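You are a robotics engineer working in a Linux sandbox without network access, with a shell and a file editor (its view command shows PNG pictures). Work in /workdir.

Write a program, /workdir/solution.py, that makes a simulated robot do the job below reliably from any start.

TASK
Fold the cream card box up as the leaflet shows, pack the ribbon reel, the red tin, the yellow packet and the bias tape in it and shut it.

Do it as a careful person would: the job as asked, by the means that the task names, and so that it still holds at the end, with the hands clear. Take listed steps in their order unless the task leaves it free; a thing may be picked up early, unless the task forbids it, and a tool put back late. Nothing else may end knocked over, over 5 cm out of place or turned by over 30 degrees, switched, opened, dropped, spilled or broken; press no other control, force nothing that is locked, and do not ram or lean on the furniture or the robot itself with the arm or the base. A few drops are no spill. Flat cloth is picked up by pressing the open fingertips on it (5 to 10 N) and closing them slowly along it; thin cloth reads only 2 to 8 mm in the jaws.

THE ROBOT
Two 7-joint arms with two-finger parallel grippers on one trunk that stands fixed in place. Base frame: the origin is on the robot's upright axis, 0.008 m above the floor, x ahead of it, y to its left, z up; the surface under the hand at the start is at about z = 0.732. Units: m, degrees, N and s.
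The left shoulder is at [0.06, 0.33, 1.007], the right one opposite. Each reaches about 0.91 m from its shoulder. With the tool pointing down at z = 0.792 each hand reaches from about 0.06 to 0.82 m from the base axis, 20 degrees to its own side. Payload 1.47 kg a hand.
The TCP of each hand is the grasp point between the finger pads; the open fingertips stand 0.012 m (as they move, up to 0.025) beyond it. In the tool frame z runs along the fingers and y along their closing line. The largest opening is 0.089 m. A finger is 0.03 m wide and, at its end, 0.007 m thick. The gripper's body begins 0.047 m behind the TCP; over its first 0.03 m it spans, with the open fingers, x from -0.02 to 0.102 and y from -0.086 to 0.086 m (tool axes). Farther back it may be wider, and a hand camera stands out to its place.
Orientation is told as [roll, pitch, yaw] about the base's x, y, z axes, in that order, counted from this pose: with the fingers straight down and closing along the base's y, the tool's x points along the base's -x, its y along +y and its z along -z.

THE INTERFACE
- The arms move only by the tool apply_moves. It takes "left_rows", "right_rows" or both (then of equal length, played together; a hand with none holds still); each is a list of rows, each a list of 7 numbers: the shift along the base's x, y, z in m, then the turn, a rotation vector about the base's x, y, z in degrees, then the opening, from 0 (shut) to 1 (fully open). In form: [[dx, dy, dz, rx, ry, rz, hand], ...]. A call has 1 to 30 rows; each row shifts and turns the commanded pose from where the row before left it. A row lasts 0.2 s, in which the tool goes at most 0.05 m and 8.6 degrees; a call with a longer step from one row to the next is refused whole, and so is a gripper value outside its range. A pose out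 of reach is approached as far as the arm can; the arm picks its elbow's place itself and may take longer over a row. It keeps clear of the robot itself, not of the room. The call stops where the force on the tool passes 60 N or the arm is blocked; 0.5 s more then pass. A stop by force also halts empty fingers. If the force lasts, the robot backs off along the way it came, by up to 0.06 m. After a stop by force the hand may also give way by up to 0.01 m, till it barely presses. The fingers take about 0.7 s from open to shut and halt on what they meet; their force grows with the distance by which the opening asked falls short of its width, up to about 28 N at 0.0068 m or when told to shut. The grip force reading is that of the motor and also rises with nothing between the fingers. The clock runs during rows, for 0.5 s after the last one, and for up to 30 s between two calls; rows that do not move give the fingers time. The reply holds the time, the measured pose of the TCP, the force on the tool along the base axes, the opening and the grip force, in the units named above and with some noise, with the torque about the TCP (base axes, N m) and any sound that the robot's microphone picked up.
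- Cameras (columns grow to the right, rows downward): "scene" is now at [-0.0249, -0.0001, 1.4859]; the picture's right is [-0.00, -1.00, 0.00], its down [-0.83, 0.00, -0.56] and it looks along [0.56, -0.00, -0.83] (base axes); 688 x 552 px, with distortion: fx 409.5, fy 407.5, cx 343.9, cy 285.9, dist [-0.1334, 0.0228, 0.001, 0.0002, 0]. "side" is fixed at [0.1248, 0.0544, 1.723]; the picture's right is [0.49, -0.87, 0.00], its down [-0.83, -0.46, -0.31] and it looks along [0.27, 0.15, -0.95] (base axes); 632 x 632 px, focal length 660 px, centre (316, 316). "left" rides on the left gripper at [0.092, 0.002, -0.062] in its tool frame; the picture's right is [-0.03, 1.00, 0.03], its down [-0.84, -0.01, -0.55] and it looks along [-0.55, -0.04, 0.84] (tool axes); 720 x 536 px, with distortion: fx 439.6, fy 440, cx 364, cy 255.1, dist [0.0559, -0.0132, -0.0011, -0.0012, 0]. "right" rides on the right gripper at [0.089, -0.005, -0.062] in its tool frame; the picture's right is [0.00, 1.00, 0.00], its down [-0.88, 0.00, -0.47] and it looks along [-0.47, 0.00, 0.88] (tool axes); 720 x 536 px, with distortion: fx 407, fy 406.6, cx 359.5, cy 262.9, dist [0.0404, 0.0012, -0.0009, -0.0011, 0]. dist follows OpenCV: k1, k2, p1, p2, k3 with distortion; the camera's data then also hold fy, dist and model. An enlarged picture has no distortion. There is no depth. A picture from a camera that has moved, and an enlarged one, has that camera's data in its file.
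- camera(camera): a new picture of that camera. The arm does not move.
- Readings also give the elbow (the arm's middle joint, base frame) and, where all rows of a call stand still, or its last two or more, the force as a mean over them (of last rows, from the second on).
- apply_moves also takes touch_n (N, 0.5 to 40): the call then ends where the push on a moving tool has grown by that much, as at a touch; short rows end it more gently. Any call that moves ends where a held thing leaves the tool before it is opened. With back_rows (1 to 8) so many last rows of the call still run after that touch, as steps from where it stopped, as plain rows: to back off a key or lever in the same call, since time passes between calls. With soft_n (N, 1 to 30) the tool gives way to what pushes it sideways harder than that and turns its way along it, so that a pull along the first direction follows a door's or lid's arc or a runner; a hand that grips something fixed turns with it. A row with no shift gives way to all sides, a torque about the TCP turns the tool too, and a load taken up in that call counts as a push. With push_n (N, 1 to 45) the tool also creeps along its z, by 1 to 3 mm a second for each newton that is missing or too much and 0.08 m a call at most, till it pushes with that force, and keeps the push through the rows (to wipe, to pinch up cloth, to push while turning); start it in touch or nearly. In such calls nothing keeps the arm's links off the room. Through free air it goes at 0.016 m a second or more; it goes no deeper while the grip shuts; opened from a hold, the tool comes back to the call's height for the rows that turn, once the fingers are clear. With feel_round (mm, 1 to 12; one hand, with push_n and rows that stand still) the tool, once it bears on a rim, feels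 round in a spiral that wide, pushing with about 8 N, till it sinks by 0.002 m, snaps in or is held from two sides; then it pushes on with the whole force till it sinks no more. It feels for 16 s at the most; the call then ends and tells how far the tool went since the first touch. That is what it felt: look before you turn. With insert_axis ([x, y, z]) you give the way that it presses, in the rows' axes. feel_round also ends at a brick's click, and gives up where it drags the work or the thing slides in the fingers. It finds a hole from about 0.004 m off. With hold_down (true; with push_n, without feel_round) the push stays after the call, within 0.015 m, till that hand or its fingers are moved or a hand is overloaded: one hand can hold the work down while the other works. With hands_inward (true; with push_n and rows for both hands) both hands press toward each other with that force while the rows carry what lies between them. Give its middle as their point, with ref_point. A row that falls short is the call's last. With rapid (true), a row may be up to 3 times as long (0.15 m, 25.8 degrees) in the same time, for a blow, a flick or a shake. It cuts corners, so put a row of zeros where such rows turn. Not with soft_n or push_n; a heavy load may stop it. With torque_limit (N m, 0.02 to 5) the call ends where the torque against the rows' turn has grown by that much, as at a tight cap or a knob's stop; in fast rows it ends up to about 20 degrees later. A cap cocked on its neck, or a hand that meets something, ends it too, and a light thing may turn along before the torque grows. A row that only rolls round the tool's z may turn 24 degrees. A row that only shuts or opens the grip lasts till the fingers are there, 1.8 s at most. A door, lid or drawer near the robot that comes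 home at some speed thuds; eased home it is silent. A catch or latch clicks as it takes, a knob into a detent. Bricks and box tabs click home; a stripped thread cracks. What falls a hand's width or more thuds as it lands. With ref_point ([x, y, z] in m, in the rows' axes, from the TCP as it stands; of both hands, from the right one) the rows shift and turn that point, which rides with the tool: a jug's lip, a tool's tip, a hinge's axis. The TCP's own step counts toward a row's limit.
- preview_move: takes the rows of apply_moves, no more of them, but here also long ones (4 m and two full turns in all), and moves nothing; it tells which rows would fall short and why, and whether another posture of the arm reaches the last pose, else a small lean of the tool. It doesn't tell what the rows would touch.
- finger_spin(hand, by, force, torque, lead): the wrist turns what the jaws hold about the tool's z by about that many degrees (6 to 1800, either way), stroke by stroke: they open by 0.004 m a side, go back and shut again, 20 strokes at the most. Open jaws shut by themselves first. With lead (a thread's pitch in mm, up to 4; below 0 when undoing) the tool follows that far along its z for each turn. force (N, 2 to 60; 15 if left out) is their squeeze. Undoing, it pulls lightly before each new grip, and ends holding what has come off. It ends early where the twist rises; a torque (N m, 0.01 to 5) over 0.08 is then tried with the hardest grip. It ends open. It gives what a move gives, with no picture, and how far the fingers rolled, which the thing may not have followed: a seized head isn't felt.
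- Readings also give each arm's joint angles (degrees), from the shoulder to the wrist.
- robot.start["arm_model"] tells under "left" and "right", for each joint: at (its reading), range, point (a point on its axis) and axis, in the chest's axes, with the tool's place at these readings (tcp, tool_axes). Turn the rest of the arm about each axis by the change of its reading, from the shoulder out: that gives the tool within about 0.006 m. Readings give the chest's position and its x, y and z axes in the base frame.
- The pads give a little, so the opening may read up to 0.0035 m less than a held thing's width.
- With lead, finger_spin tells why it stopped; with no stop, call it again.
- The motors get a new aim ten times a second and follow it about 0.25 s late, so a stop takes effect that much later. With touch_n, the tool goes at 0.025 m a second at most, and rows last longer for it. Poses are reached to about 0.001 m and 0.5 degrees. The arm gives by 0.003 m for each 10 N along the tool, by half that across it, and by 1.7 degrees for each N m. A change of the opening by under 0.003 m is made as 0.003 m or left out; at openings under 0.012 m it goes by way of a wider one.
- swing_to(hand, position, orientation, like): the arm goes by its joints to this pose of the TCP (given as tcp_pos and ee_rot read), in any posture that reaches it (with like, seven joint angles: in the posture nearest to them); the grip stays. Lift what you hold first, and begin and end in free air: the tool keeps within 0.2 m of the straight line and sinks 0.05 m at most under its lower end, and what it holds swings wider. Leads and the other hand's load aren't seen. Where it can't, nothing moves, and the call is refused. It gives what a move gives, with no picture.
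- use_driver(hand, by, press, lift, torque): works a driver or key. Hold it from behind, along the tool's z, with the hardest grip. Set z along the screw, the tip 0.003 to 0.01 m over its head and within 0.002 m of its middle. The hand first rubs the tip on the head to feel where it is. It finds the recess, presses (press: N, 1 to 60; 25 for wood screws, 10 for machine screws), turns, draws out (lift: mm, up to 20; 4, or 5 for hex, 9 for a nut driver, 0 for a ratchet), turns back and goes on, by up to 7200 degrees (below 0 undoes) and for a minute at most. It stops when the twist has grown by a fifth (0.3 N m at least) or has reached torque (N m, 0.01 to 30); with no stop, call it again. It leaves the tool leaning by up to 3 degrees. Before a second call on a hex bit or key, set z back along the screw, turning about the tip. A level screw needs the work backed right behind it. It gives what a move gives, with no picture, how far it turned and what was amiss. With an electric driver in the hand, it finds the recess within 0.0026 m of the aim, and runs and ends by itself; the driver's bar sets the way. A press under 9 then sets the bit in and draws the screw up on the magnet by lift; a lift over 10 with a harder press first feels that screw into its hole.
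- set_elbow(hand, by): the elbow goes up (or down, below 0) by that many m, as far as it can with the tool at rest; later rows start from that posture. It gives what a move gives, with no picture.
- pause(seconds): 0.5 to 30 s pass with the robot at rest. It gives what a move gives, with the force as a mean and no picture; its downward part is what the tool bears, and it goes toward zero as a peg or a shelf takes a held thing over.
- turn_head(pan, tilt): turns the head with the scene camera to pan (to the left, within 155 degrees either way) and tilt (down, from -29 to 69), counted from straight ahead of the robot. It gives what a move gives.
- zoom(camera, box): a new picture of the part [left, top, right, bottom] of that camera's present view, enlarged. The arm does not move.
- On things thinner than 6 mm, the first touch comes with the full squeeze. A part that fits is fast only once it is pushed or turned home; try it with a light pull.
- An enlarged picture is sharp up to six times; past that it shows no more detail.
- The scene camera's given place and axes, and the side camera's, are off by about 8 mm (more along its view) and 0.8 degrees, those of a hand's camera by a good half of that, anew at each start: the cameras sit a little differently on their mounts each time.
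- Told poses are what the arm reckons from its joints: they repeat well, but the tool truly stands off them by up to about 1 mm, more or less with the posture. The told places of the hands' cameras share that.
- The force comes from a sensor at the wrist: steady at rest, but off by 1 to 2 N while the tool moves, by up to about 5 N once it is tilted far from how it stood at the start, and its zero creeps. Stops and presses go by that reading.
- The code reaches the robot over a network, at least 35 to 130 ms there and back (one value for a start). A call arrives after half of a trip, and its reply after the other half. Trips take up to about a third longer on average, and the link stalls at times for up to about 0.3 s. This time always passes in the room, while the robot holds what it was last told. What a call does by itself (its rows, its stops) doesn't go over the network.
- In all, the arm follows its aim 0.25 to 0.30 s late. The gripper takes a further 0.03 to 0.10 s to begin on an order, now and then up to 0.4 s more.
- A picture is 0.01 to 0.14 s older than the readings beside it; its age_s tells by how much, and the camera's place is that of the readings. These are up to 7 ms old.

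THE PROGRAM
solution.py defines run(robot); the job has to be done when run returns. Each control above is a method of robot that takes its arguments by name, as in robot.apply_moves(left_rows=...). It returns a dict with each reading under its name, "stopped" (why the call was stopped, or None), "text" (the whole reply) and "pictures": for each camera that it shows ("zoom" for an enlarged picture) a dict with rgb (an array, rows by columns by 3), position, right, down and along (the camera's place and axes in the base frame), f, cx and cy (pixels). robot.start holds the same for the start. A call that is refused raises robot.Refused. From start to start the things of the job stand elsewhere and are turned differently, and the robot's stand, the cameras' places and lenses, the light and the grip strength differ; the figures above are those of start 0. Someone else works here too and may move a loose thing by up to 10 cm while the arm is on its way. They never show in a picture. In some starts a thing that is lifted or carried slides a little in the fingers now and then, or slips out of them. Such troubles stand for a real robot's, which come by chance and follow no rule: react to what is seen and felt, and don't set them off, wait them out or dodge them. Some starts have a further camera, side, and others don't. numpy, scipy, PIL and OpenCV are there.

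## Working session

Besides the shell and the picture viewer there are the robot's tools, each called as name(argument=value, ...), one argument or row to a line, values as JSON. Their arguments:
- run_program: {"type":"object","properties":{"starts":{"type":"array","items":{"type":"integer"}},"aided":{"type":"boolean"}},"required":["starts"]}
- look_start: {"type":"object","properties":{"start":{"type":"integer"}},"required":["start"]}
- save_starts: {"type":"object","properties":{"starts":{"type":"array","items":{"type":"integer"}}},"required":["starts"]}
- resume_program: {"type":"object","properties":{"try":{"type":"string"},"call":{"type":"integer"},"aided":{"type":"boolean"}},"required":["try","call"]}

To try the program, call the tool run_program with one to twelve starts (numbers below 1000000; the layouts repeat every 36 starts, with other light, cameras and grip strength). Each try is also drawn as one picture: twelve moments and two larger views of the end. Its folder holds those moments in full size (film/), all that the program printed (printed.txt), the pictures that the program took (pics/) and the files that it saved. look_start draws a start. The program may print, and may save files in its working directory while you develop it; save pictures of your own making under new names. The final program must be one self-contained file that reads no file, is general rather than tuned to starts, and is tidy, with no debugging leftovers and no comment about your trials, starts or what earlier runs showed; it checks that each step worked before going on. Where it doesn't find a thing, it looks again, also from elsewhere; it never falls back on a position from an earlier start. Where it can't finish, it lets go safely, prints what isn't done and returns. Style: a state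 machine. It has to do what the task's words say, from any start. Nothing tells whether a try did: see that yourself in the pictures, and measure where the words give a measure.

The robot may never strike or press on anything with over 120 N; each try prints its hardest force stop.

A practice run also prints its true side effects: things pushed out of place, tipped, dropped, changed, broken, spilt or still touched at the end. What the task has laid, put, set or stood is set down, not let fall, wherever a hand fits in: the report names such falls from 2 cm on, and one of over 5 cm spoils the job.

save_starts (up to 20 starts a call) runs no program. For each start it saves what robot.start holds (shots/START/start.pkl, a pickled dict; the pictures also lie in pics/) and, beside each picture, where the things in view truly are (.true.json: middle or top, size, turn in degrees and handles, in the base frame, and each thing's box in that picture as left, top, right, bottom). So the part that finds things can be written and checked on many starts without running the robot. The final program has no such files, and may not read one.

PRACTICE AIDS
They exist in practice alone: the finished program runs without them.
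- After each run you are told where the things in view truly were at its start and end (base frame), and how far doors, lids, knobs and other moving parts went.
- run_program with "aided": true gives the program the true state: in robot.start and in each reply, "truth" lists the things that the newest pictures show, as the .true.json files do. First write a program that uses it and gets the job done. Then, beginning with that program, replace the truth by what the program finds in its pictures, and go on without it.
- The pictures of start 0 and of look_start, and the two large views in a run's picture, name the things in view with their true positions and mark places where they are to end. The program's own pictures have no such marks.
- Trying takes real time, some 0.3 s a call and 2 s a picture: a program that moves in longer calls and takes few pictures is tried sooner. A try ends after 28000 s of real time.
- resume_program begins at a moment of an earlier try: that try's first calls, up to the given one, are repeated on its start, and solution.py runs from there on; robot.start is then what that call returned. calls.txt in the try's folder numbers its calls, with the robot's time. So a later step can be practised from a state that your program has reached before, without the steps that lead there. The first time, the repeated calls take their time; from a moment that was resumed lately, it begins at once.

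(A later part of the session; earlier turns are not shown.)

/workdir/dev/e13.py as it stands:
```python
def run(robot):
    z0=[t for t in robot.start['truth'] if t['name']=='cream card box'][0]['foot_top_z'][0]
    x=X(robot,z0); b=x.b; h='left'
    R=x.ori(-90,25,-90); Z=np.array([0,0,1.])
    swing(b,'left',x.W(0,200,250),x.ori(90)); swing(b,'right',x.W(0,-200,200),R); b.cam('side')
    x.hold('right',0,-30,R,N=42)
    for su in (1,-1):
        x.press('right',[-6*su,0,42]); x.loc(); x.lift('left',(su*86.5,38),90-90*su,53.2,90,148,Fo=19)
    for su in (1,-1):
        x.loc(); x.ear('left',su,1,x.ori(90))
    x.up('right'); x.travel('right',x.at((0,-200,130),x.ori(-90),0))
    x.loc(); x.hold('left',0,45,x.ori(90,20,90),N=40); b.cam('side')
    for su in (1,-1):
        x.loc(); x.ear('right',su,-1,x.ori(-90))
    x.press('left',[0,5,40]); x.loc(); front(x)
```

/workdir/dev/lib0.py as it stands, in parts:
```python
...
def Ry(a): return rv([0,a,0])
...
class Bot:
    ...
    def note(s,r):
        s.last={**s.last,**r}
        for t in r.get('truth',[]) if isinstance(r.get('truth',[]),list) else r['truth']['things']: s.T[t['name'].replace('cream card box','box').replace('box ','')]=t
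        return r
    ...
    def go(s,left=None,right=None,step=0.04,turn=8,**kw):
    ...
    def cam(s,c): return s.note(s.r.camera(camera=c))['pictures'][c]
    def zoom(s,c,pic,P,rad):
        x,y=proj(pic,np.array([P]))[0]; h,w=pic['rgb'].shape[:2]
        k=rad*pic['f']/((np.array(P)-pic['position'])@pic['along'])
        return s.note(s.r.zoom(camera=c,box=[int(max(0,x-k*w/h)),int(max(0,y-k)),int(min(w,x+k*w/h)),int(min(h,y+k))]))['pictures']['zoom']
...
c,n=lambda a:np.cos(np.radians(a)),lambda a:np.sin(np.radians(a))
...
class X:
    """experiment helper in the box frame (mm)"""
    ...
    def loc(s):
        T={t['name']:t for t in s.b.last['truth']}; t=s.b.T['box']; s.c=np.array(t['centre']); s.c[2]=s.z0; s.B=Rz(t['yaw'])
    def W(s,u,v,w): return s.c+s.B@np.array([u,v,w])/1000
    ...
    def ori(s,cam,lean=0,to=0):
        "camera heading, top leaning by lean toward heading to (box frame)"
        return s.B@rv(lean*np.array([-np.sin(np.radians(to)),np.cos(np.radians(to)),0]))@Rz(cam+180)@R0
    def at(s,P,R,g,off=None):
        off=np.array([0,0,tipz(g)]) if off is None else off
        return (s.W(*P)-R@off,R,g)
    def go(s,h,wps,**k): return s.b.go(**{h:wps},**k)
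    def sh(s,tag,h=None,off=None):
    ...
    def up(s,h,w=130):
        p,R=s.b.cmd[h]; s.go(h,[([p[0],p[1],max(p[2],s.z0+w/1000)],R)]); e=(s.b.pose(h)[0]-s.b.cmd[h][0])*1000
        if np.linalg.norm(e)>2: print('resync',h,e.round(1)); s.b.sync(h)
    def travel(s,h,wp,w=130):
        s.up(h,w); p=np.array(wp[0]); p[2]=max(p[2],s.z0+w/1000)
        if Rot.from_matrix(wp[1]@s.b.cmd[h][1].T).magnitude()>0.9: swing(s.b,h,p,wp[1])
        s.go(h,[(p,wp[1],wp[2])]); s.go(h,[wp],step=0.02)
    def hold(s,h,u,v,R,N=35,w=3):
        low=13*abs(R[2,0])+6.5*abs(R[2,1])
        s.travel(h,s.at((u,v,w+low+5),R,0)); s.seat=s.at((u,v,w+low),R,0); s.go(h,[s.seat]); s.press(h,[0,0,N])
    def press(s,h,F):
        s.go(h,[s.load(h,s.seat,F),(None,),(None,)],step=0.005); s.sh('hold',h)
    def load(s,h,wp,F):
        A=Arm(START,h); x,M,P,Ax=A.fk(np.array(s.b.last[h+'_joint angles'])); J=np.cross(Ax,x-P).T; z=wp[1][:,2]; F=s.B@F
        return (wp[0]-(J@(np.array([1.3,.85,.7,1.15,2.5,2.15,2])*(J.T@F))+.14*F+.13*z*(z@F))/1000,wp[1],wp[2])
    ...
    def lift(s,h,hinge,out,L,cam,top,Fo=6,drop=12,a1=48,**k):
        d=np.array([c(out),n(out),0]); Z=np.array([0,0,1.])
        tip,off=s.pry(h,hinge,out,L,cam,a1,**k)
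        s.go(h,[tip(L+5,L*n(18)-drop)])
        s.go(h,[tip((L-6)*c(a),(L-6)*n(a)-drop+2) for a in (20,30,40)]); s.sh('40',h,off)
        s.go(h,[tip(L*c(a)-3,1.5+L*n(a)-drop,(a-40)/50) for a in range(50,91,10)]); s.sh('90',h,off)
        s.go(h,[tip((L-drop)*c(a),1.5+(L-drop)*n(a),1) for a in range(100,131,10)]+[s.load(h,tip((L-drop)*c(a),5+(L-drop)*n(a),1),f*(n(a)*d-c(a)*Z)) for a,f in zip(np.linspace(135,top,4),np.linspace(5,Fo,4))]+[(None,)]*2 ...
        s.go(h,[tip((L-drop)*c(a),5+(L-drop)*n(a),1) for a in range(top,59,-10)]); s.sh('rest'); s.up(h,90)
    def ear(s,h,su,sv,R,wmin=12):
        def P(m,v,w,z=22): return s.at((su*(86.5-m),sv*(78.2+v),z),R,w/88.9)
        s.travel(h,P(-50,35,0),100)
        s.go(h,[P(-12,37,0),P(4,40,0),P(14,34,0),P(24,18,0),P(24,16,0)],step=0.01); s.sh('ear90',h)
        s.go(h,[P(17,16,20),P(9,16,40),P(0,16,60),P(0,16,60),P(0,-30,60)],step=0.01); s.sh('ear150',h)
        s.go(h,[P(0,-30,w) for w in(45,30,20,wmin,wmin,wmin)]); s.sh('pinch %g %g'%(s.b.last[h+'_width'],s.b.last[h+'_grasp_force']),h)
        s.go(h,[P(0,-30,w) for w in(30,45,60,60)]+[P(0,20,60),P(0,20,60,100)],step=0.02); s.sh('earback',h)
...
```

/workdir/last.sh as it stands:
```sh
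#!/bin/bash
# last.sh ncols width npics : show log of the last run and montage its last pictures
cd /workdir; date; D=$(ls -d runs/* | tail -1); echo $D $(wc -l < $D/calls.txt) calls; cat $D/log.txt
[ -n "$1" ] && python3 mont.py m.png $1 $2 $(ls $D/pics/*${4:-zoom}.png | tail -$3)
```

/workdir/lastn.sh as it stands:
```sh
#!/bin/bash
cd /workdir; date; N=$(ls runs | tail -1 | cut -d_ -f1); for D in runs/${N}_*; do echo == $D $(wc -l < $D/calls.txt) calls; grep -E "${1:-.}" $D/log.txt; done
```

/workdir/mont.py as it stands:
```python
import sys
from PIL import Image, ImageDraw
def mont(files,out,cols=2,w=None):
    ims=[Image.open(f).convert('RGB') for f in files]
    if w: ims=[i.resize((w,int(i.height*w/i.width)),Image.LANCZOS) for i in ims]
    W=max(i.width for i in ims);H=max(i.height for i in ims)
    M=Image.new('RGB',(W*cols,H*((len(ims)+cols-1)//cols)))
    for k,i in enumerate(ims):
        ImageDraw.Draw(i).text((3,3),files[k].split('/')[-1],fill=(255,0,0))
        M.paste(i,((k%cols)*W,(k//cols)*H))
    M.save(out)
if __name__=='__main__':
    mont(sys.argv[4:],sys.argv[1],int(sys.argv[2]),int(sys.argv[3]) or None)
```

```bash
cd /workdir && ./last.sh 2 500 4
```

```text
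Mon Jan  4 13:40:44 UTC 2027
runs/027_start58 106 calls
hold [ 0.2 -29.5 8.2] F[-0.2 -1.9 39.7] box [0. 0. 1.] -7 0
hold [ 0.2 -29.5 8.3] F[-5.3 -1.4 39.9]
in [137.2 39.1 -0.2] F[11.1 1.5 3.1] box [-1. 1. 1.] -6 0
lifted [118.6 41.2 36.6] F[11.2 3.4 5.8] Sr=44 box [-3. 1. 1.] -5 0
off [144.7 38.3 17.7] F[0. 0. 0.1] Sr=18
40 [125.1 38. 22.4] F[ 5. -0.1 0.4] Sr=36
90 [83.9 36.8 43.6] F[ 2.8 -1.6 -1. ] Sr=89
over [49.8 35.8 27.2] F[ 7. 0.2 11.9] Sr=145 EFr=-22 EBr=-22
rest Sr=74 EFr=-7 EBr=-7
hold [ -1.5 -29.4 8.5] F[ 4.2 -1.4 40. ]
in [-137.8 38.2 -0. ] F[-11.8 1.8 3. ] box [1. 0. 1.] -5 0
lifted [-121. 39. 36.7] F[-11.3 2.2 5.5] Sl=44 box [2. 0. 1.] -6 0
off [-146.1 37.7 17.2] F[-0.1 -0. 0.2] Sl=17
40 [-128. 37.9 19.5] F[-9.2 0.9 3. ] Sl=33
90 [-85.6 36.7 42. ] F[-3.4 -2. -1. ] Sl=89 box [3. 0. 1.] -6 0
over [-52.6 36.6 26.4] F[-7.9 -3.2 11.6] Sl=145 EFl=-22 EBl=-22
rest Sl=75 EFl=-7 EBl=-7
ear90 [62.7 93.8 23. ] F[0.5 2. 0.5] Sr=91 EBr=91 box [-3. -0. 1.] -6 0
ear150 [85.5 46.5 22.8] F[-0.4 0.5 0.4] Sr=61 EBr=142 box [-2. -0. 1.] -6 0
pinch 0.012 2.1 [85.5 47.1 23. ] F[-1.5 0.2 -0.4] Sr=84 EBr=172
earback [ 86.2 97.2 100.6] F[-0.1 -0. 0.4] Sr=72 EBr=92
ear90 [-62.8 94.5 22.6] F[-0.5 1.2 0.8] Sl=90 EBl=90 box [0. 0. 1.] -6 0
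ear150 [-87.5 48.1 22.4] F[0. 0.6 0.4] Sl=75 EBl=144
pinch 0.0112 0.9 [-86.4 48.3 22.4] F[0.1 0.6 1.7] Sl=85 EBl=172
earback [-86.6 98.5 100.6] F[ 0. -0.2 0.7] Sl=73 EBl=91
hold [-0.6 44.6 6.9] F[-1.3 0.5 36.6]
ear90 [ 62.2 -94. 22.2] F[ 0.8 -2.2 -0.1] Sr=90 EFr=94
ear150 [ 99.5 -57.8 26.8] F[ 7.4 -14.4 7.2] Sr=64 EFr=109 box [12. 9. 1.] 7 0
pinch 0.0124 0.2 [ 86.8 -47.9 22.1] F[ 0.1 -0.9 -0.1] Sr=70 EFr=126 box [17. 8. 1.] 10 0
earback [ 87. -97.8 99.7] F[ 0.1 -0.5 -0.5] Sr=58 EFr=70 box [17. 7. 1.] 11 0
ear90 [-62.2 -94.4 22.5] F[ 0.2 -1.5 0. ] Sl=86 EFl=90 box [0. 0. 1.] 11 0
ear150 [-86.8 -48.1 22.1] F[ 0.1 -0.8 -0.5] Sl=74 EFl=144
pinch 0.0108 1.1 [-86. -48.1 21.9] F[ 0.1 0.5 -0.4] Sl=87 EFl=172 box [-0. -1. 1.] 11 0
earback [-85.9 -99. 100.1] F[-0.6 -0.8 -0.4] Sl=74 EFl=91
hold [-5.3 43.2 6.8] F[ 0.5 7.4 36.9]
in [ -1.2 -193. 0. ] F[ 0.5 -13.5 1.5]
lifted [ -1.4 -168.3 45.9] F[ 1.1 -8.6 6.2] T=26 I=32
off [ -0.7 -197.8 21.7] F[-0.4 -0.1 -0.7] T=9 I=11
lift [ -0.7 -171.4 39.7] F[ 0.1 -2.9 -0.2] F=10 T=20 I=23
lift [ -1. -98.8 90.8] F[-0.4 -2.7 1.9] EFr=72 F=62 T=21
off [ -1. -181.3 58.4] F[-0.3 0.3 -0.6] EFr=70 F=26 T=9 I=12
wall [ -1.4 -95.3 100. ] F[-0.7 -1.7 -0.1] EFr=83 F=78 T=15 I=17 box [-0. -2. 1.] 11 0
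roll30 [ -1.4 -72.1 100.8] F[ 0.2 -1.5 0. ] Sr=59 EFr=98 EFl=95 F=91
roll60 [ -1.1 -50.3 91.3] F[-0.4 -2.6 2.2] Sr=62 Sl=68 EFr=118 EFl=127 F=100 T=20 I=23
roll90 [ -0.6 -36.5 72.6] F[-0.7 -2.2 3.9] Sr=66 EFr=146 EFl=149 F=106 T=39 I=30
roll120 [ -0.5 -35. 56. ] F[-1. -0.2 4.9] Sr=64 Sl=67 EFr=163 EFl=165 F=107 T=70 I=27
roll150 [ -0.1 -39.7 42.4] F[-0.2 2.9 6.8] EFr=172 EFl=172 F=105 T=105 I=22
roll180 [ -1.1 -56.9 29.1] F[-0.1 0.5 1.9] EFr=157 EFl=158 F=69 T=133 I=23
push [ -1.1 -62.3 28.2] F[-0.2 0.4 1. ] EFr=152 EFl=153 F=60 T=138
away [ -1.1 -44.7 131.1] F[-0.1 -0.1 -0.4] EFr=92 EFl=97 F=54 T=74 I=13
```

```bash
cd /workdir && python3 - <<'E'
s=open('dev/lib0.py').read()
s=s.replace("P(14,34,0),P(24,18,0),P(24,16,0)]","P(14,34,0),P(24,25,0)]").replace("[P(17,16,20),P(9,16,40),P(0,16,60),P(0,16,60),P(0,-30,60)]","[P(17,25,20),P(9,25,40),P(0,25,60),P(0,25,60),P(0,25,60),P(0,-30,60)]")
open('dev/lib0.py','w').write(s)
E
sed -n 1,22p runs/027_start58/calls.txt | tr '\n' ';'
cat > dev/e14.py <<'E'
def run(robot):
    x=X(robot,0.7325); b=x.b; h='left'
    R=x.ori(-90,25,-90); Z=np.array([0,0,1.])
    x.hold('right',0,-30,R,N=42)
    for su in (1,-1):
        x.press('right',[-6*su,0,42]); x.loc(); x.lift('left',(su*86.5,38),90-90*su,53.2,90,135,Fo=5)
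        d=np.array([su,0,0.]); R=x.ori(90,3,90-90*su); off=np.array([0,0.0445*np.sign(R[:,1]@x.B@d),0.012])
        tip=lambda a,f=0: x.load(h,x.at((su*(86.5+41*c(a)),38,5+41*n(a)),R@Ry(-15),1,off),f*(n(a)*d-c(a)*Z))
        x.go(h,[tip(55)])
        for i in range(6):
            x.go(h,[tip(a,5) for a in range(75,136,10)]); x.sh('top',h,off)
            if su<0: b.note(robot.pause(seconds=[1,2,4,8,16,16][i])); x.sh('paused',h,off)
            x.go(h,[tip(a) for a in range(135,54,-10)]); x.sh('rest')
        x.up(h,90)
E
cat dev/lib0.py dev/e14.py > solution.py
```

```text
1 5.4 s swing_to;2 11.1 s swing_to;3 11.1 s camera;4 11.9 s apply_moves;5 14.5 s apply_moves;6 16.9 s apply_moves;7 17.7 s apply_moves;8 20.1 s apply_moves;9 21.5 s apply_moves;10 22.3 s apply_moves;11 24.3 s apply_moves;12 26.1 s apply_moves;13 28.9 s apply_moves;14 31.9 s apply_moves;15 33.1 s apply_moves;16 33.9 s apply_moves;17 35.1 s apply_moves;18 36.7 s apply_moves;19 39.3 s apply_moves;20 41.7 s apply_moves;21 43.3 s apply_moves;22 44.9 s apply_moves;
```

resume_program(
  try="027_start58",
  call=3,
  aided=true,
)

```text
start 58: the program ran to its end; ended at 173 s after 65 calls; force stops 0; side effects: notions box is still touched; picture: runs/028_start58/film.png
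truly, at the start (base frame, m): cream card box middle [0.445, 0.124, 0.734], turned -7.0 degrees; ribbon reel middle [0.332, -0.173, 0.742], turned -69.0 degrees; cream card box inside top [0.445, 0.126, 0.736], turned -7.0 degrees; red tin middle [0.593, -0.119, 0.741], turned 35.0 degrees; yellow packet middle [0.392, -0.145, 0.741], turned -53.0 degrees; bias tape middle [0.491, -0.148, 0.741], turned -74.0 degrees; cream card box back wall middle [0.457, 0.231, 0.734], turned to -0.0 degrees (shut 90.0, open 0.0); cream card box left side middle [0.332, 0.137, 0.734], turned to -0.0 degrees (shut 90.0, open 0.0); cream card box right side middle [0.557, 0.111, 0.734], turned to -0.0 degrees (shut 90.0, open 0.0); cream card box front wall middle [0.432, 0.016, 0.734], turned to -0.0 degrees (shut 90.0, open 0.0); cream card box left back ear middle [0.345, 0.244, 0.734], turned to 0.0 degrees (shut 90.0, open 0.0); cream card box right back ear middle [0.569, 0.218, 0.734], turned to 0.0 degrees (shut 90.0, open 0.0); cream card box wall top middle [0.429, -0.013, 0.734], turned to -0.0 degrees (shut 90.0, open 0.0); cream card box left front ear middle [0.32, 0.03, 0.734], turned to -0.0 degrees (shut 90.0, open 0.0); cream card box right front ear middle [0.545, 0.004, 0.734], turned to -0.0 degrees (shut 90.0, open 0.0); cream card box inner wall middle [0.426, -0.043, 0.734], turned to -0.0 degrees (shut 90.0, open 0.0)
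truly, at the end (base frame, m): cream card box middle [0.443, 0.125, 0.734], turned -6.0 degrees; ribbon reel middle [0.332, -0.173, 0.742], turned -69.0 degrees; cream card box inside top [0.444, 0.127, 0.736], turned -6.0 degrees; red tin middle [0.593, -0.119, 0.741], turned 35.0 degrees; yellow packet middle [0.392, -0.145, 0.741], turned -53.0 degrees; bias tape middle [0.491, -0.148, 0.741], turned -74.0 degrees; cream card box front wall middle [0.432, 0.018, 0.734], turned to 0.0 degrees (shut 90.0, open 0.0); cream card box left side middle [0.352, 0.135, 0.76], turned to 79.4 degrees (shut 90.0, open 0.0); cream card box left back ear middle [0.363, 0.242, 0.76], turned to 0.0 degrees (shut 90.0, open 0.0); cream card box wall top middle [0.429, -0.012, 0.734], turned to -0.0 degrees (shut 90.0, open 0.0); cream card box right side middle [0.535, 0.116, 0.76], turned to 77.1 degrees (shut 90.0, open 0.0); cream card box left front ear middle [0.342, 0.028, 0.76], turned to 0.0 degrees (shut 90.0, open 0.0); cream card box right front ear middle [0.524, 0.009, 0.76], turned to -0.1 degrees (shut 90.0, open 0.0); cream card box inner wall middle [0.426, -0.041, 0.734], turned to -0.0 degrees (shut 90.0, open 0.0); cream card box back wall middle [0.454, 0.233, 0.734], turned to 0.0 degrees (shut 90.0, open 0.0); cream card box right back ear middle [0.546, 0.223, 0.76], turned to -0.0 degrees (shut 90.0, open 0.0)
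truly, parts that move: cream card box back wall turns from 90 (shut) to 0 (open) degrees: -0 at the start, -0 to -0 on the way, 0 at the end; cream card box left side turns from 90 (shut) to 0 (open) degrees: -0 at the start, -0 to 133.6 on the way, 79.4 at the end; cream card box right side turns from 90 (shut) to 0 (open) degrees: -0 at the start, -0 to 134.1 on the way, 77.1 at the end; cream card box front wall turns from 90 (shut) to 0 (open) degrees: -0 at the start, -0 to -0 on the way, 0 at the end; cream card box left back ear turns from 90 (shut) to 0 (open) degrees: 0 at the start, 0 to 0 on the way, 0 at the end; cream card box right back ear turns from 90 (shut) to 0 (open) degrees: 0 at the start, 0 to 0 on the way, -0 at the end; cream card box wall top turns from 90 (shut) to 0 (open) degrees: -0 at the start, -0 to -0 on the way, -0 at the end; cream card box left front ear turns from 90 (shut) to 0 (open) degrees: -0 at the start, -0 to -0 on the way, 0 at the end
```

```bash
cd /workdir && ./lastn.sh "over|top|rest|paus"
```

```text
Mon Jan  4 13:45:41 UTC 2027
== runs/028_start58 68 calls
over [56.1 36.9 34.2] F[ 2.9 -1.4 2.2] Sr=131
rest Sr=69
top [55.5 37.8 33.7] F[ 0.7 -1. 4.6] Sr=133
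rest Sr=72
top [55.5 38.2 33.4] F[ 1.6 -0.8 3.3] Sr=133
rest Sr=74
top [55.5 37.3 33.5] F[ 2.2 -1.5 2.3] Sr=133
rest Sr=75
top [55.4 37.9 33. ] F[ 2.6 -0.9 2.5] Sr=134
rest Sr=76
top [55.7 37.4 33.8] F[ 2. -1.6 2.7] Sr=133
rest Sr=76
top [55.7 37.1 33.5] F[ 1. -1.4 3.9] Sr=133
rest Sr=77
over [-58.5 36.3 33.3] F[-4.2 -1.5 1. ] Sl=132
rest Sl=70
top [-55.7 37.4 36.2] F[-1.3 -0.2 3.9] Sl=133
paused [-55.7 37.4 36.2] F[-1.1 -0.2 3.9]
rest Sl=75
top [-55.8 37.2 35.8] F[-1.1 -0.4 3.7] Sl=133
paused [-55.7 37.2 35.8] F[-0.9 -0.3 3.9]
rest Sl=78
top [-56.2 37.2 35.9] F[-0.9 -0.4 3.7] Sl=133
paused [-56.1 37.3 35.8] F[-1. -0.2 3.5]
rest Sl=79
top [-55.9 36.9 35.9] F[-1.2 -0.1 3.1] Sl=134
paused [-56. 37. 35.9] F[-1.2 -0.2 3.1]
rest Sl=79
top [-56. 36.7 35.7] F[-0.7 -0.4 3.5] Sl=134
paused [-56.1 36.7 35.6] F[-0.8 -0.1 3.5]
rest Sl=79
top [-56.3 36.6 36. ] F[-1. -0.1 3.1] Sl=133
paused [-56.1 36.6 35.6] F[-1.1 -0.1 3.3] Sl=134 box [1. 0. 1.] -6 0
rest Sl=79
```

```bash
cd /workdir
sed -i "s/+\[(None,)\]\*2); s.sh('over',h,off)/+[(None,)]*2); s.b.note(s.b.r.pause(seconds=8)); s.sh('over',h,off)/" dev/lib0.py; cat dev/lib0.py dev/front.py dev/e13.py > solution.py
```

```text
(no output)
```

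run_program(
  starts=[58],
  aided=true,
)

```text
start 58: the program ran to its end; ended at 201 s after 108 calls; force stops 1, the hardest at 60 N; side effects: notions box is still touched; picture: runs/029_start58/film.png
truly, at the start (base frame, m): cream card box middle [0.445, 0.124, 0.734], turned -7.0 degrees; ribbon reel middle [0.332, -0.173, 0.742], turned -69.0 degrees; cream card box inside top [0.445, 0.126, 0.736], turned -7.0 degrees; red tin middle [0.593, -0.119, 0.741], turned 35.0 degrees; yellow packet middle [0.392, -0.145, 0.741], turned -53.0 degrees; bias tape middle [0.491, -0.148, 0.741], turned -74.0 degrees; cream card box back wall middle [0.457, 0.231, 0.734], turned to -0.0 degrees (shut 90.0, open 0.0); cream card box left side middle [0.332, 0.137, 0.734], turned to -0.0 degrees (shut 90.0, open 0.0); cream card box right side middle [0.557, 0.111, 0.734], turned to -0.0 degrees (shut 90.0, open 0.0); cream card box front wall middle [0.432, 0.016, 0.734], turned to -0.0 degrees (shut 90.0, open 0.0); cream card box left back ear middle [0.345, 0.244, 0.734], turned to 0.0 degrees (shut 90.0, open 0.0); cream card box right back ear middle [0.569, 0.218, 0.734], turned to 0.0 degrees (shut 90.0, open 0.0); cream card box wall top middle [0.429, -0.013, 0.734], turned to -0.0 degrees (shut 90.0, open 0.0); cream card box left front ear middle [0.32, 0.03, 0.734], turned to -0.0 degrees (shut 90.0, open 0.0); cream card box right front ear middle [0.545, 0.004, 0.734], turned to -0.0 degrees (shut 90.0, open 0.0); cream card box inner wall middle [0.426, -0.043, 0.734], turned to -0.0 degrees (shut 90.0, open 0.0)
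truly, at the end (base frame, m): cream card box middle [0.474, 0.11, 0.734], turned -13.0 degrees; ribbon reel middle [0.332, -0.173, 0.742], turned -69.0 degrees; cream card box inside top [0.474, 0.112, 0.736], turned -13.0 degrees; red tin middle [0.593, -0.119, 0.741], turned 35.0 degrees; yellow packet middle [0.392, -0.145, 0.741], turned -53.0 degrees; bias tape middle [0.491, -0.148, 0.741], turned -74.0 degrees; cream card box back wall middle [0.499, 0.216, 0.734], turned to 0.5 degrees (shut 90.0, open 0.0); cream card box right back ear middle [0.55, 0.17, 0.764], turned to 95.0 degrees (shut 90.0, open 0.0); cream card box left side middle [0.384, 0.132, 0.76], turned to 77.9 degrees (shut 90.0, open 0.0); cream card box left back ear middle [0.409, 0.236, 0.76], turned to -1.4 degrees (shut 90.0, open 0.0); cream card box right side middle [0.561, 0.089, 0.761], turned to 83.0 degrees (shut 90.0, open 0.0); cream card box right front ear middle [0.515, 0.021, 0.764], turned to 91.6 degrees (shut 90.0, open 0.0); cream card box front wall middle [0.448, 0.005, 0.734], turned to 0.5 degrees (shut 90.0, open 0.0); cream card box left front ear middle [0.36, 0.027, 0.76], turned to 2.1 degrees (shut 90.0, open 0.0); cream card box lid middle [0.523, 0.316, 0.734], turned to -0.5 degrees (shut 90.0, open 0.0); cream card box wall top middle [0.441, -0.024, 0.735], turned to 4.6 degrees (shut 90.0, open 0.0)
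truly, parts that move: cream card box back wall turns from 90 (shut) to 0 (open) degrees: -0 at the start, -6.7 to 1.8 on the way, 0.5 at the end; cream card box left side turns from 90 (shut) to 0 (open) degrees: -0 at the start, -0 to 146.7 on the way, 77.9 at the end; cream card box right side turns from 90 (shut) to 0 (open) degrees: -0 at the start, -0 to 147.1 on the way, 83 at the end; cream card box front wall turns from 90 (shut) to 0 (open) degrees: -0 at the start, -7 to 2.1 on the way, 0.5 at the end; cream card box left back ear turns from 90 (shut) to 0 (open) degrees: 0 at the start, -27.9 to 16.1 on the way, -1.4 at the end; cream card box right back ear turns from 90 (shut) to 0 (open) degrees: 0 at the start, -28.6 to 172 on the way, 95 at the end; cream card box wall top turns from 90 (shut) to 0 (open) degrees: -0 at the start, -0 to 20.8 on the way, 4.6 at the end; cream card box left front ear turns from 90 (shut) to 0 (open) degrees: -0 at the start, -27.9 to 16 on the way, 2.1 at the end
```

```bash
cd /workdir && ./last.sh 2 500 4 | grep -vE "^(hold|in|off|40|90|ear90|pinch) "
```

```text
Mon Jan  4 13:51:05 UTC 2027
runs/029_start58 108 calls
lifted [119.1 40.7 35.8] F[11.5 2.3 5.7] Sr=43 box [-4. 1. 1.] -5 0
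over [48.6 36.1 25.9] F[ 6.4 0.2 10.9] Sr=147 EFr=-29 EBr=-29
rest Sr=87 EFr=-13 EBr=-13
lifted [-119.3 39.5 38.1] F[-9.5 2.9 4.3] Sl=47 box [ 3. -1. 1.] -6 0
over [-50.9 36.9 25.7] F[-5.6 -1.8 9.7] Sl=147 EFl=-28 EBl=-28
rest Sl=87 EFl=-13 EBl=-13
ear150 [86.3 47.9 22.9] F[-0.8 -0.2 0.5] Sr=81 EBr=153 box [-7. -2. 1.] -4 0
earback [ 86.4 98. 101.3] F[-0.1 -0.1 0.4] Sr=78 EBr=95
  TEXT stopped in row 4 (right hand): the force on the tool passed its limit at 60 N (the readings are from after the stop); the commanded pose is now the me
ear150 [-81.4 105. 23.7] F[-0.6 0.4 0.8] Sl=107 EBl=4 F=1 B=-0 box [18. -6. 1.] -13 0
earback [-87.5 97.3 99.8] F[0.1 0. 0.2] box [ 29. -10. 1.] -20 0
resync right [16.   1.5 29.3]
ear150 [ 88.1 -48.7 21.5] F[-0.4 -0.3 -0.4] Sr=84 EFr=147
earback [ 87.4 -97.1 99.9] F[ 0.1 -0.7 -0.6] Sr=83 EFr=92
ear150 [-86.4 -48. 21.8] F[-1.8 -2.6 2. ] Sl=135 EFl=-1 F=-0 T=0 B=0 box [9. 5. 1.] -14 0
earback [-86.2 -97.4 99.7] F[-0.1 -0.1 -0.3] Sl=87 EFl=2
lifted [ -0.6 -167.3 44.5] F[ 0.2 -7.8 5.3] Sl=86 T=21 I=39
lift [ -1. -171.1 39. ] F[-0.4 -2.2 -2.3] Sl=80 F=2 T=18 I=35 box [0. 0. 1.] -14 0
lift [ 0.4 -100. 88.9] F[ 0.2 -0.4 -0.6] Sl=78 F=0 T=5 I=16 box [-1. -0. 1.] -14 0
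wall [ -0.1 -97. 98.4] F[ 0. -0.5 -0.9]
roll30 [ 0.2 -73.1 100.1] F[ 0.1 -0.2 -0.6]
roll60 [ -0.3 -51.4 88.9] F[ 0.1 -0.2 -0.6]
roll90 [ 0.2 -38. 69.3] F[ 0.1 -0.2 -0.7] box [-1. -1. 1.] -14 0
roll120 [ -0. -38.6 50.5] F[-0.1 -0.4 -0.3] box [-1. -1. 1.] -13 0
roll150 [ 0.2 -47.3 35.2] F[-0.2 -0. -0.6]
roll180 [ 0.1 -60.2 26.8] F[-0. -0.4 -0.6]
push [ -0.1 -62.9 26.8] F[ 0. -0.5 -0.8]
away [ 0.5 -45.4 130.5] F[ 0.3 -0.2 -0.6]
```

```bash
cd /workdir && grep -n -A12 "rest Sl" runs/029_start58/log.txt | cut -c1-150; sed -n 44,52p runs/029_start58/calls.txt | tr '\n' ';'; ls runs/029_start58/film; python3 mont.py m.png 2 600 runs/029_start58/film/0[4-7]*
```

```text
17:rest Sl=87 EFl=-13 EBl=-13
18-ear90 [ 62.6 103.4 23.2] F[0.5 1.5 1.1] Sr=92 EBr=66 box [-8. -2. 1.] -4 0
19-ear150 [86.3 47.9 22.9] F[-0.8 -0.2 0.5] Sr=81 EBr=153 box [-7. -2. 1.] -4 0
20-pinch 0.0164 10.5 [84. 47.3 22.2] F[-5. -0.2 1.9] Sr=76 EBr=172 box [-7. -1. 1.] -4 0
21-earback [ 86.4 98. 101.3] F[-0.1 -0.1 0.4] Sr=78 EBr=95
22-ear90 [-67.4 108.3 21.9] F[-10.3 12.3 6.7] Sl=117 EBl=16 F=2 B=-7 box [ 7. -4. 3.] -7 2
23-  TEXT stopped in row 4 (right hand): the force on the tool passed its limit at 60 N (the readings are from after the stop); the commanded pose is 
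24-ear150 [-81.4 105. 23.7] F[-0.6 0.4 0.8] Sl=107 EBl=4 F=1 B=-0 box [18. -6. 1.] -13 0
25-pinch 0.012 0 [-87.8 47.9 22.4] F[-0.1 0.1 0.3] Sl=87 EBl=2 box [22. -8. 1.] -16 0
26-earback [-87.5 97.3 99.8] F[0.1 0. 0.2] box [ 29. -10. 1.] -20 0
27-resync right [16.   1.5 29.3]
28-hold [-0.4 44.1 6.6] F[-1. 0.7 37.3] box [0. 0. 1.] -20 0
29-ear90 [ 64.4 -103.1 21.7] F[ 0.2 -1.1 -0.2] Sr=91 EFr=73
44 99.2 s apply_moves;45 101.1 s apply_moves;46 102.3 s apply_moves;47 104.9 s apply_moves;48 106.3 s apply_moves;49 109.9 s apply_moves;50 112.9 s apply_moves;51 114.3 s apply_moves;52 115.1 s apply_moves;00_0s.png
01_18s.png
02_30s.png
03_52s.png
04_78s.png
05_92s.png
06_113s.png
07_126s.png
08_153s.png
09_178s.png
10_192s.png
11_201s.png
```

View /workdir/m.png

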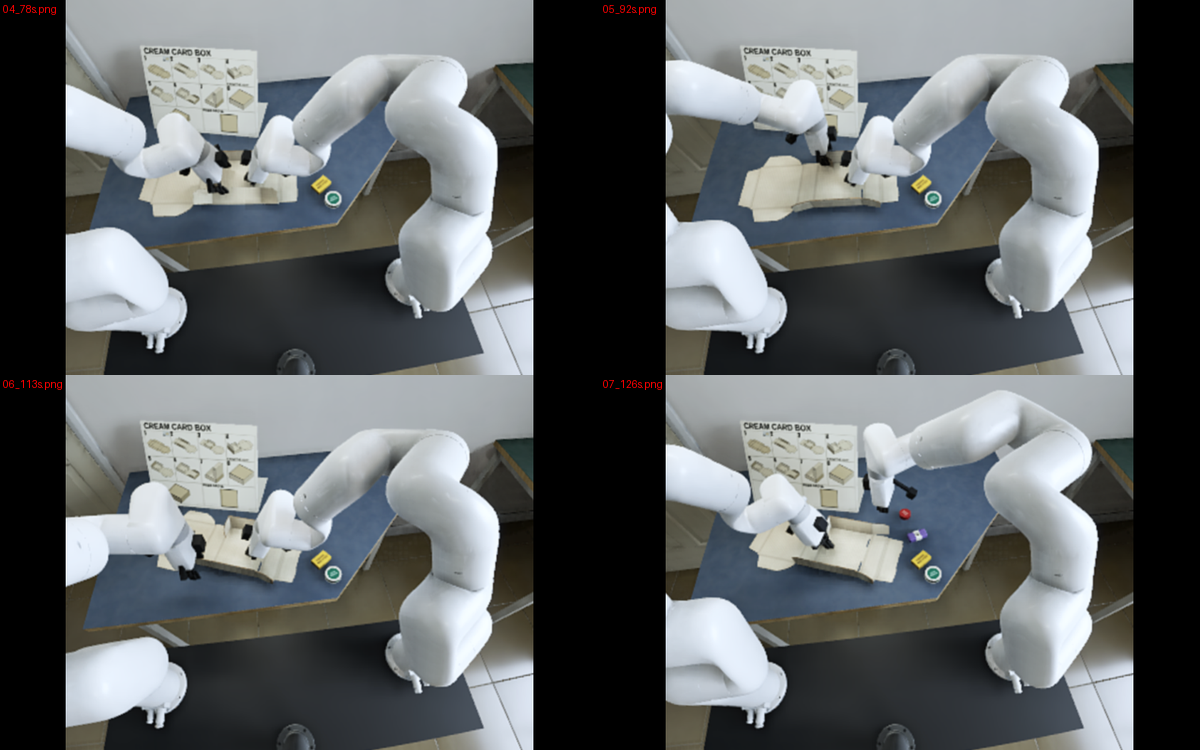

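```bash
cd /workdir
python3 - <<'E'
s=open('dev/lib0.py').read()
a=s.index("        s.travel(h,P(-50,35,0),100)"); b=s.index("        s.go(h,[P(0,-30,w) for w in(45")
s=s[:a]+'''        s.travel(h,P(-45,58,0,9),100)
        s.go(h,[P(44*n(a)-14,44*c(a)+16,0,9+8*n(a)) for a in range(0,79,13)],step=0.01); s.sh('ear90',h)
        s.go(h,[P(20,25,20),P(10,25,40),P(0,25,60),P(0,25,60),P(0,25,60),P(0,-30,60)],step=0.01); s.sh('ear150',h)
'''+s[b:]
open('dev/lib0.py','w').write(s)
E
cat dev/lib0.py dev/front.py dev/e13.py > solution.py
```

```text
(no output)
```

run_program(
  starts=[58],
  aided=true,
)

```text
start 58: the program ran to its end; ended at 208 s after 108 calls; force stops 0; side effects: notions box is still touched; picture: runs/030_start58/film.png
truly, at the start (base frame, m): cream card box middle [0.445, 0.124, 0.734], turned -7.0 degrees; ribbon reel middle [0.332, -0.173, 0.742], turned -69.0 degrees; cream card box inside top [0.445, 0.126, 0.736], turned -7.0 degrees; red tin middle [0.593, -0.119, 0.741], turned 35.0 degrees; yellow packet middle [0.392, -0.145, 0.741], turned -53.0 degrees; bias tape middle [0.491, -0.148, 0.741], turned -74.0 degrees; cream card box back wall middle [0.457, 0.231, 0.734], turned to -0.0 degrees (shut 90.0, open 0.0); cream card box left side middle [0.332, 0.137, 0.734], turned to -0.0 degrees (shut 90.0, open 0.0); cream card box right side middle [0.557, 0.111, 0.734], turned to -0.0 degrees (shut 90.0, open 0.0); cream card box front wall middle [0.432, 0.016, 0.734], turned to -0.0 degrees (shut 90.0, open 0.0); cream card box left back ear middle [0.345, 0.244, 0.734], turned to 0.0 degrees (shut 90.0, open 0.0); cream card box right back ear middle [0.569, 0.218, 0.734], turned to 0.0 degrees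 (shut 90.0, open 0.0); cream card box wall top middle [0.429, -0.013, 0.734], turned to -0.0 degrees (shut 90.0, open 0.0); cream card box left front ear middle [0.32, 0.03, 0.734], turned to -0.0 degrees (shut 90.0, open 0.0); cream card box right front ear middle [0.545, 0.004, 0.734], turned to -0.0 degrees (shut 90.0, open 0.0); cream card box inner wall middle [0.426, -0.043, 0.734], turned to -0.0 degrees (shut 90.0, open 0.0)
truly, at the end (base frame, m): cream card box middle [0.43, 0.117, 0.734], turned -6.0 degrees; ribbon reel middle [0.332, -0.173, 0.742], turned -69.0 degrees; cream card box inside top [0.43, 0.119, 0.736], turned -6.0 degrees; red tin middle [0.593, -0.119, 0.741], turned 35.0 degrees; yellow packet middle [0.392, -0.145, 0.741], turned -53.0 degrees; bias tape middle [0.491, -0.148, 0.741], turned -74.0 degrees; cream card box back wall middle [0.441, 0.225, 0.734], turned to 0.0 degrees (shut 90.0, open 0.0); cream card box left back ear middle [0.38, 0.201, 0.762], turned to 91.2 degrees (shut 90.0, open 0.0); cream card box right back ear middle [0.496, 0.188, 0.762], turned to 91.4 degrees (shut 90.0, open 0.0); cream card box inner wall middle [0.419, 0.023, 0.799], turned to 49.7 degrees (shut 90.0, open 0.0); cream card box left side middle [0.342, 0.127, 0.761], turned to 87.0 degrees (shut 90.0, open 0.0); cream card box right side middle [0.517, 0.108, 0.761], turned to 87.6 degrees (shut 90.0, open 0.0); cream card box wall top middle [0.417, 0.003, 0.779], turned to 40.5 degrees (shut 90.0, open 0.0); cream card box front wall middle [0.419, 0.019, 0.755], turned to 51.0 degrees (shut 90.0, open 0.0); cream card box right front ear middle [0.479, 0.032, 0.762], turned to 88.2 degrees (shut 90.0, open 0.0); cream card box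 left front ear middle [0.363, 0.045, 0.762], turned to 88.0 degrees (shut 90.0, open 0.0)
truly, parts that move: cream card box back wall turns from 90 (shut) to 0 (open) degrees: -0 at the start, -0 to -0 on the way, 0 at the end; cream card box left side turns from 90 (shut) to 0 (open) degrees: -0 at the start, -0 to 146.1 on the way, 87 at the end; cream card box right side turns from 90 (shut) to 0 (open) degrees: -0 at the start, -0 to 147.3 on the way, 87.6 at the end; cream card box front wall turns from 90 (shut) to 0 (open) degrees: -0 at the start, -0 to 92.3 on the way, 51 at the end; cream card box left back ear turns from 90 (shut) to 0 (open) degrees: 0 at the start, -27.6 to 171.6 on the way, 91.2 at the end; cream card box right back ear turns from 90 (shut) to 0 (open) degrees: 0 at the start, -29.4 to 172 on the way, 91.4 at the end; cream card box wall top turns from 90 (shut) to 0 (open) degrees: -0 at the start, -0 to 76.9 on the way, 40.5 at the end; cream card box left front ear turns from 90 (shut) to 0 (open) degrees: -0 at the start, -27.6 to 171.9 on the way, 88 at the end
```

```bash
cd /workdir && ./last.sh 2 500 4 | grep -vE "^(hold|in|off|40|90|pinch|over|ear150) "
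```

```text
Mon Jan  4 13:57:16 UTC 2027
runs/030_start58 108 calls
lifted [118.6 41.2 36.6] F[11.2 3.4 5.8] Sr=44 box [-3. 1. 1.] -5 0
rest Sr=87 EFr=-13 EBr=-13
lifted [-119.9 38.6 38.4] F[-9.6 2.4 4.6] Sl=47 box [2. 0. 1.] -6 0
rest Sl=86 EFl=-13 EBl=-13
ear90 [ 58.1 102.6 18.4] F[ 0.1 0.5 -0.1] EBr=77 box [0. 0. 1.] -6 0
earback [ 86.7 97.5 100.6] F[-0.2 -0.1 0.1] Sr=83 EBr=92
ear90 [-57.2 103.3 17.8] F[-0. 1. 0.4] Sl=88 EBl=76
earback [-87. 98. 101.4] F[0.1 0.3 0.5] Sl=83 EBl=91
ear90 [ 57.1 -103.5 17. ] F[-0.6 -1.3 -0.5] Sr=88 EFr=76 box [0. 0. 1.] -6 0
earback [ 87.1 -98.3 100.2] F[ 0.1 -0.4 -0.5] Sr=83 EFr=92
ear90 [ -56.6 -103.2 16.5] F[ 0.3 -1.5 -0.6] Sl=88 EFl=77
earback [-85.9 -98.8 99.6] F[-0.6 -0.3 -0.8] Sl=84 EFl=91
lifted [ -0.7 -168.9 44.6] F[ 1.2 -9. 5.7] T=28 I=27 box [-0. 1. 1.] -6 0
lift [ 0.5 -172.1 39.9] F[ 1.3 -3.6 -0.2] F=9 T=21 I=19
lift [ 0.3 -99.9 91.2] F[-0.3 -2.4 1.6] F=58 T=24 I=22
wall [ -0.6 -96.9 98.7] F[-0.6 -1.4 0.4] F=77 T=16 I=14 box [0. 0. 1.] -6 0
roll30 [ 0.5 -73. 99.8] F[ 0.2 -1.6 -0.8] F=91
roll60 [ 0.8 -51.7 90.6] F[ 0.1 -3.7 1.3] EFr=109 EFl=110 F=92 T=34 I=24
roll90 [ 0.8 -37.9 72.8] F[ 0.2 -3. 3.4] EFl=111 T=60 I=26
roll120 [ 2.1 -35.9 64.5] F[-3.6 -7.8 21.6] Sr=86 Sl=86 EFr=108 EFl=109 F=91 T=52 I=48
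roll150 [ 2.1 -38.6 59.1] F[-4.2 -5. 28.9] Sl=87 EFr=104 EFl=105 T=36 I=74
roll180 [ -1.2 -55. 29.4] F[-1.2 3.9 1.2] Sr=89 Sl=89 EFr=90 EFl=90 F=89 T=77 I=92
push [ -1.1 -57.2 29.5] F[-0.5 6.3 0.6] T=76 I=94 box [ 0. -2. 1.] -6 0
away [ -0.3 -45.8 129.8] F[ 0.5 -0.1 -1. ] Sr=88 Sl=87 EFr=88 EFl=88 F=51 T=40 I=50
```

```bash
cd /workdir && cat > dev/e15.py <<'E'
def run(robot):
    x=X(robot,0.7325); b=x.b; h='right'; b.cam('side')
    R=x.ori(0); off=np.array([0,0,.0113]); C=lambda v,w:x.at((0,v,w),R,0,off)
    def look():
        pic=b.cam('left'); b.zoom('left',pic,x.W(0,-75,20),0.06)
    look()
    for f in (6,10,14,18):
        x.go(h,[x.load(h,C(-58,26),[0,f,0]),(None,),(None,)]); x.sh('push',h,off)
    look()
    x.go(h,[C(-45,27),C(-45,130)],step=0.01); x.sh('away',h,off); look()
E
cat dev/lib0.py dev/e15.py > solution.py
```

```text
(no output)
```

resume_program(
  try="030_start58",
  call=105,
  aided=true,
)

```text
start 58: the program ran to its end; ended at 213 s after 12 calls; force stops 0; side effects: notions box is still touched; picture: runs/031_start58/film.png
truly, at the start (base frame, m): cream card box middle [0.445, 0.124, 0.734], turned -7.0 degrees; ribbon reel middle [0.332, -0.173, 0.742], turned -69.0 degrees; cream card box inside top [0.445, 0.126, 0.736], turned -7.0 degrees; red tin middle [0.593, -0.119, 0.741], turned 35.0 degrees; yellow packet middle [0.392, -0.145, 0.741], turned -53.0 degrees; bias tape middle [0.491, -0.148, 0.741], turned -74.0 degrees; cream card box back wall middle [0.457, 0.231, 0.734], turned to -0.0 degrees (shut 90.0, open 0.0); cream card box left side middle [0.332, 0.137, 0.734], turned to -0.0 degrees (shut 90.0, open 0.0); cream card box right side middle [0.557, 0.111, 0.734], turned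 to -0.0 degrees (shut 90.0, open 0.0); cream card box front wall middle [0.432, 0.016, 0.734], turned to -0.0 degrees (shut 90.0, open 0.0); cream card box left back ear middle [0.345, 0.244, 0.734], turned to 0.0 degrees (shut 90.0, open 0.0); cream card box right back ear middle [0.569, 0.218, 0.734], turned to 0.0 degrees (shut 90.0, open 0.0); cream card box wall top middle [0.429, -0.013, 0.734], turned to -0.0 degrees (shut 90.0, open 0.0); cream card box left front ear middle [0.32, 0.03, 0.734], turned to -0.0 degrees (shut 90.0, open 0.0); cream card box right front ear middle [0.545, 0.004, 0.734], turned to -0.0 degrees (shut 90.0, open 0.0); cream card box inner wall middle [0.426, -0.043, 0.734], turned to -0.0 degrees (shut 90.0, open 0.0)
truly, at the end (base frame, m): cream card box middle [0.43, 0.114, 0.734], turned -5.0 degrees; ribbon reel middle [0.332, -0.173, 0.742], turned -69.0 degrees; cream card box inside top [0.43, 0.115, 0.736], turned -5.0 degrees; red tin middle [0.593, -0.119, 0.741], turned 35.0 degrees; yellow packet middle [0.392, -0.145, 0.741], turned -53.0 degrees; bias tape middle [0.491, -0.148, 0.741], turned -74.0 degrees; cream card box back wall middle [0.44, 0.221, 0.734], turned to 0.0 degrees (shut 90.0, open 0.0); cream card box left back ear middle [0.379, 0.196, 0.762], turned to 91.2 degrees (shut 90.0, open 0.0); cream card box right back ear middle [0.495, 0.185, 0.762], turned to 91.4 degrees (shut 90.0, open 0.0); cream card box inner wall middle [0.422, 0.023, 0.794], turned to 59.4 degrees (shut 90.0, open 0.0); cream card box left side middle [0.343, 0.122, 0.761], turned to 87.0 degrees (shut 90.0, open 0.0); cream card box right side middle [0.517, 0.105, 0.761], turned to 87.6 degrees (shut 90.0, open 0.0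); cream card box wall top middle [0.419, -0.001, 0.779], turned to 41.8 degrees (shut 90.0, open 0.0); cream card box front wall middle [0.421, 0.016, 0.755], turned to 51.1 degrees (shut 90.0, open 0.0); cream card box right front ear middle [0.481, 0.029, 0.762], turned to 87.9 degrees (shut 90.0, open 0.0); cream card box left front ear middle [0.364, 0.04, 0.762], turned to 87.7 degrees (shut 90.0, open 0.0)
truly, parts that move: cream card box back wall turns from 90 (shut) to 0 (open) degrees: -0 at the start, -0 to -0 on the way, 0 at the end; cream card box left side turns from 90 (shut) to 0 (open) degrees: -0 at the start, -0 to 146.1 on the way, 87 at the end; cream card box right side turns from 90 (shut) to 0 (open) degrees: -0 at the start, -0 to 147.3 on the way, 87.6 at the end; cream card box front wall turns from 90 (shut) to 0 (open) degrees: -0 at the start, -0 to 92.3 on the way, 51.1 at the end; cream card box left back ear turns from 90 (shut) to 0 (open) degrees: 0 at the start, -27.6 to 171.6 on the way, 91.2 at the end; cream card box right back ear turns from 90 (shut) to 0 (open) degrees: 0 at the start, -29.4 to 172 on the way, 91.4 at the end; cream card box wall top turns from 90 (shut) to 0 (open) degrees: -0 at the start, -0 to 76.9 on the way, 41.8 at the end; cream card box left front ear turns from 90 (shut) to 0 (open) degrees: -0 at the start, -27.6 to 171.9 on the way, 87.7 at the end
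```

```bash
cd /workdir && ./last.sh 3 450 3
```

```text
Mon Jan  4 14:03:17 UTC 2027
runs/031_start58 117 calls
push [ -0.1 -57.1 29.9] F[-2. 10.2 6. ] Sr=89 Sl=89 EFr=90 EFl=90 EBr=91 EBl=91 F=89 T=75 I=95 box [ 0. -2. 1.] -6 0
push [ 0.6 -58.6 29.6] F[-2.3 11.4 6.9] T=74 I=96 box [ 0. -3. 1.] -6 0
push [ 0.9 -59.8 29.5] F[-2.5 12.6 7.9] T=73 I=99 box [ 0. -3. 1.] -5 0
push [ 1.2 -61.7 28.8] F[-1.8 13.3 8.9] T=70 I=104 box [ 0. -4. 1.] -5 0
away [ 1.5 -51. 128.1] F[-0.3 0.1 -0.6] Sr=88 Sl=87 EFr=88 EFl=88 F=51 T=42 I=59 box [ 0. -3. 1.] -5 0
```

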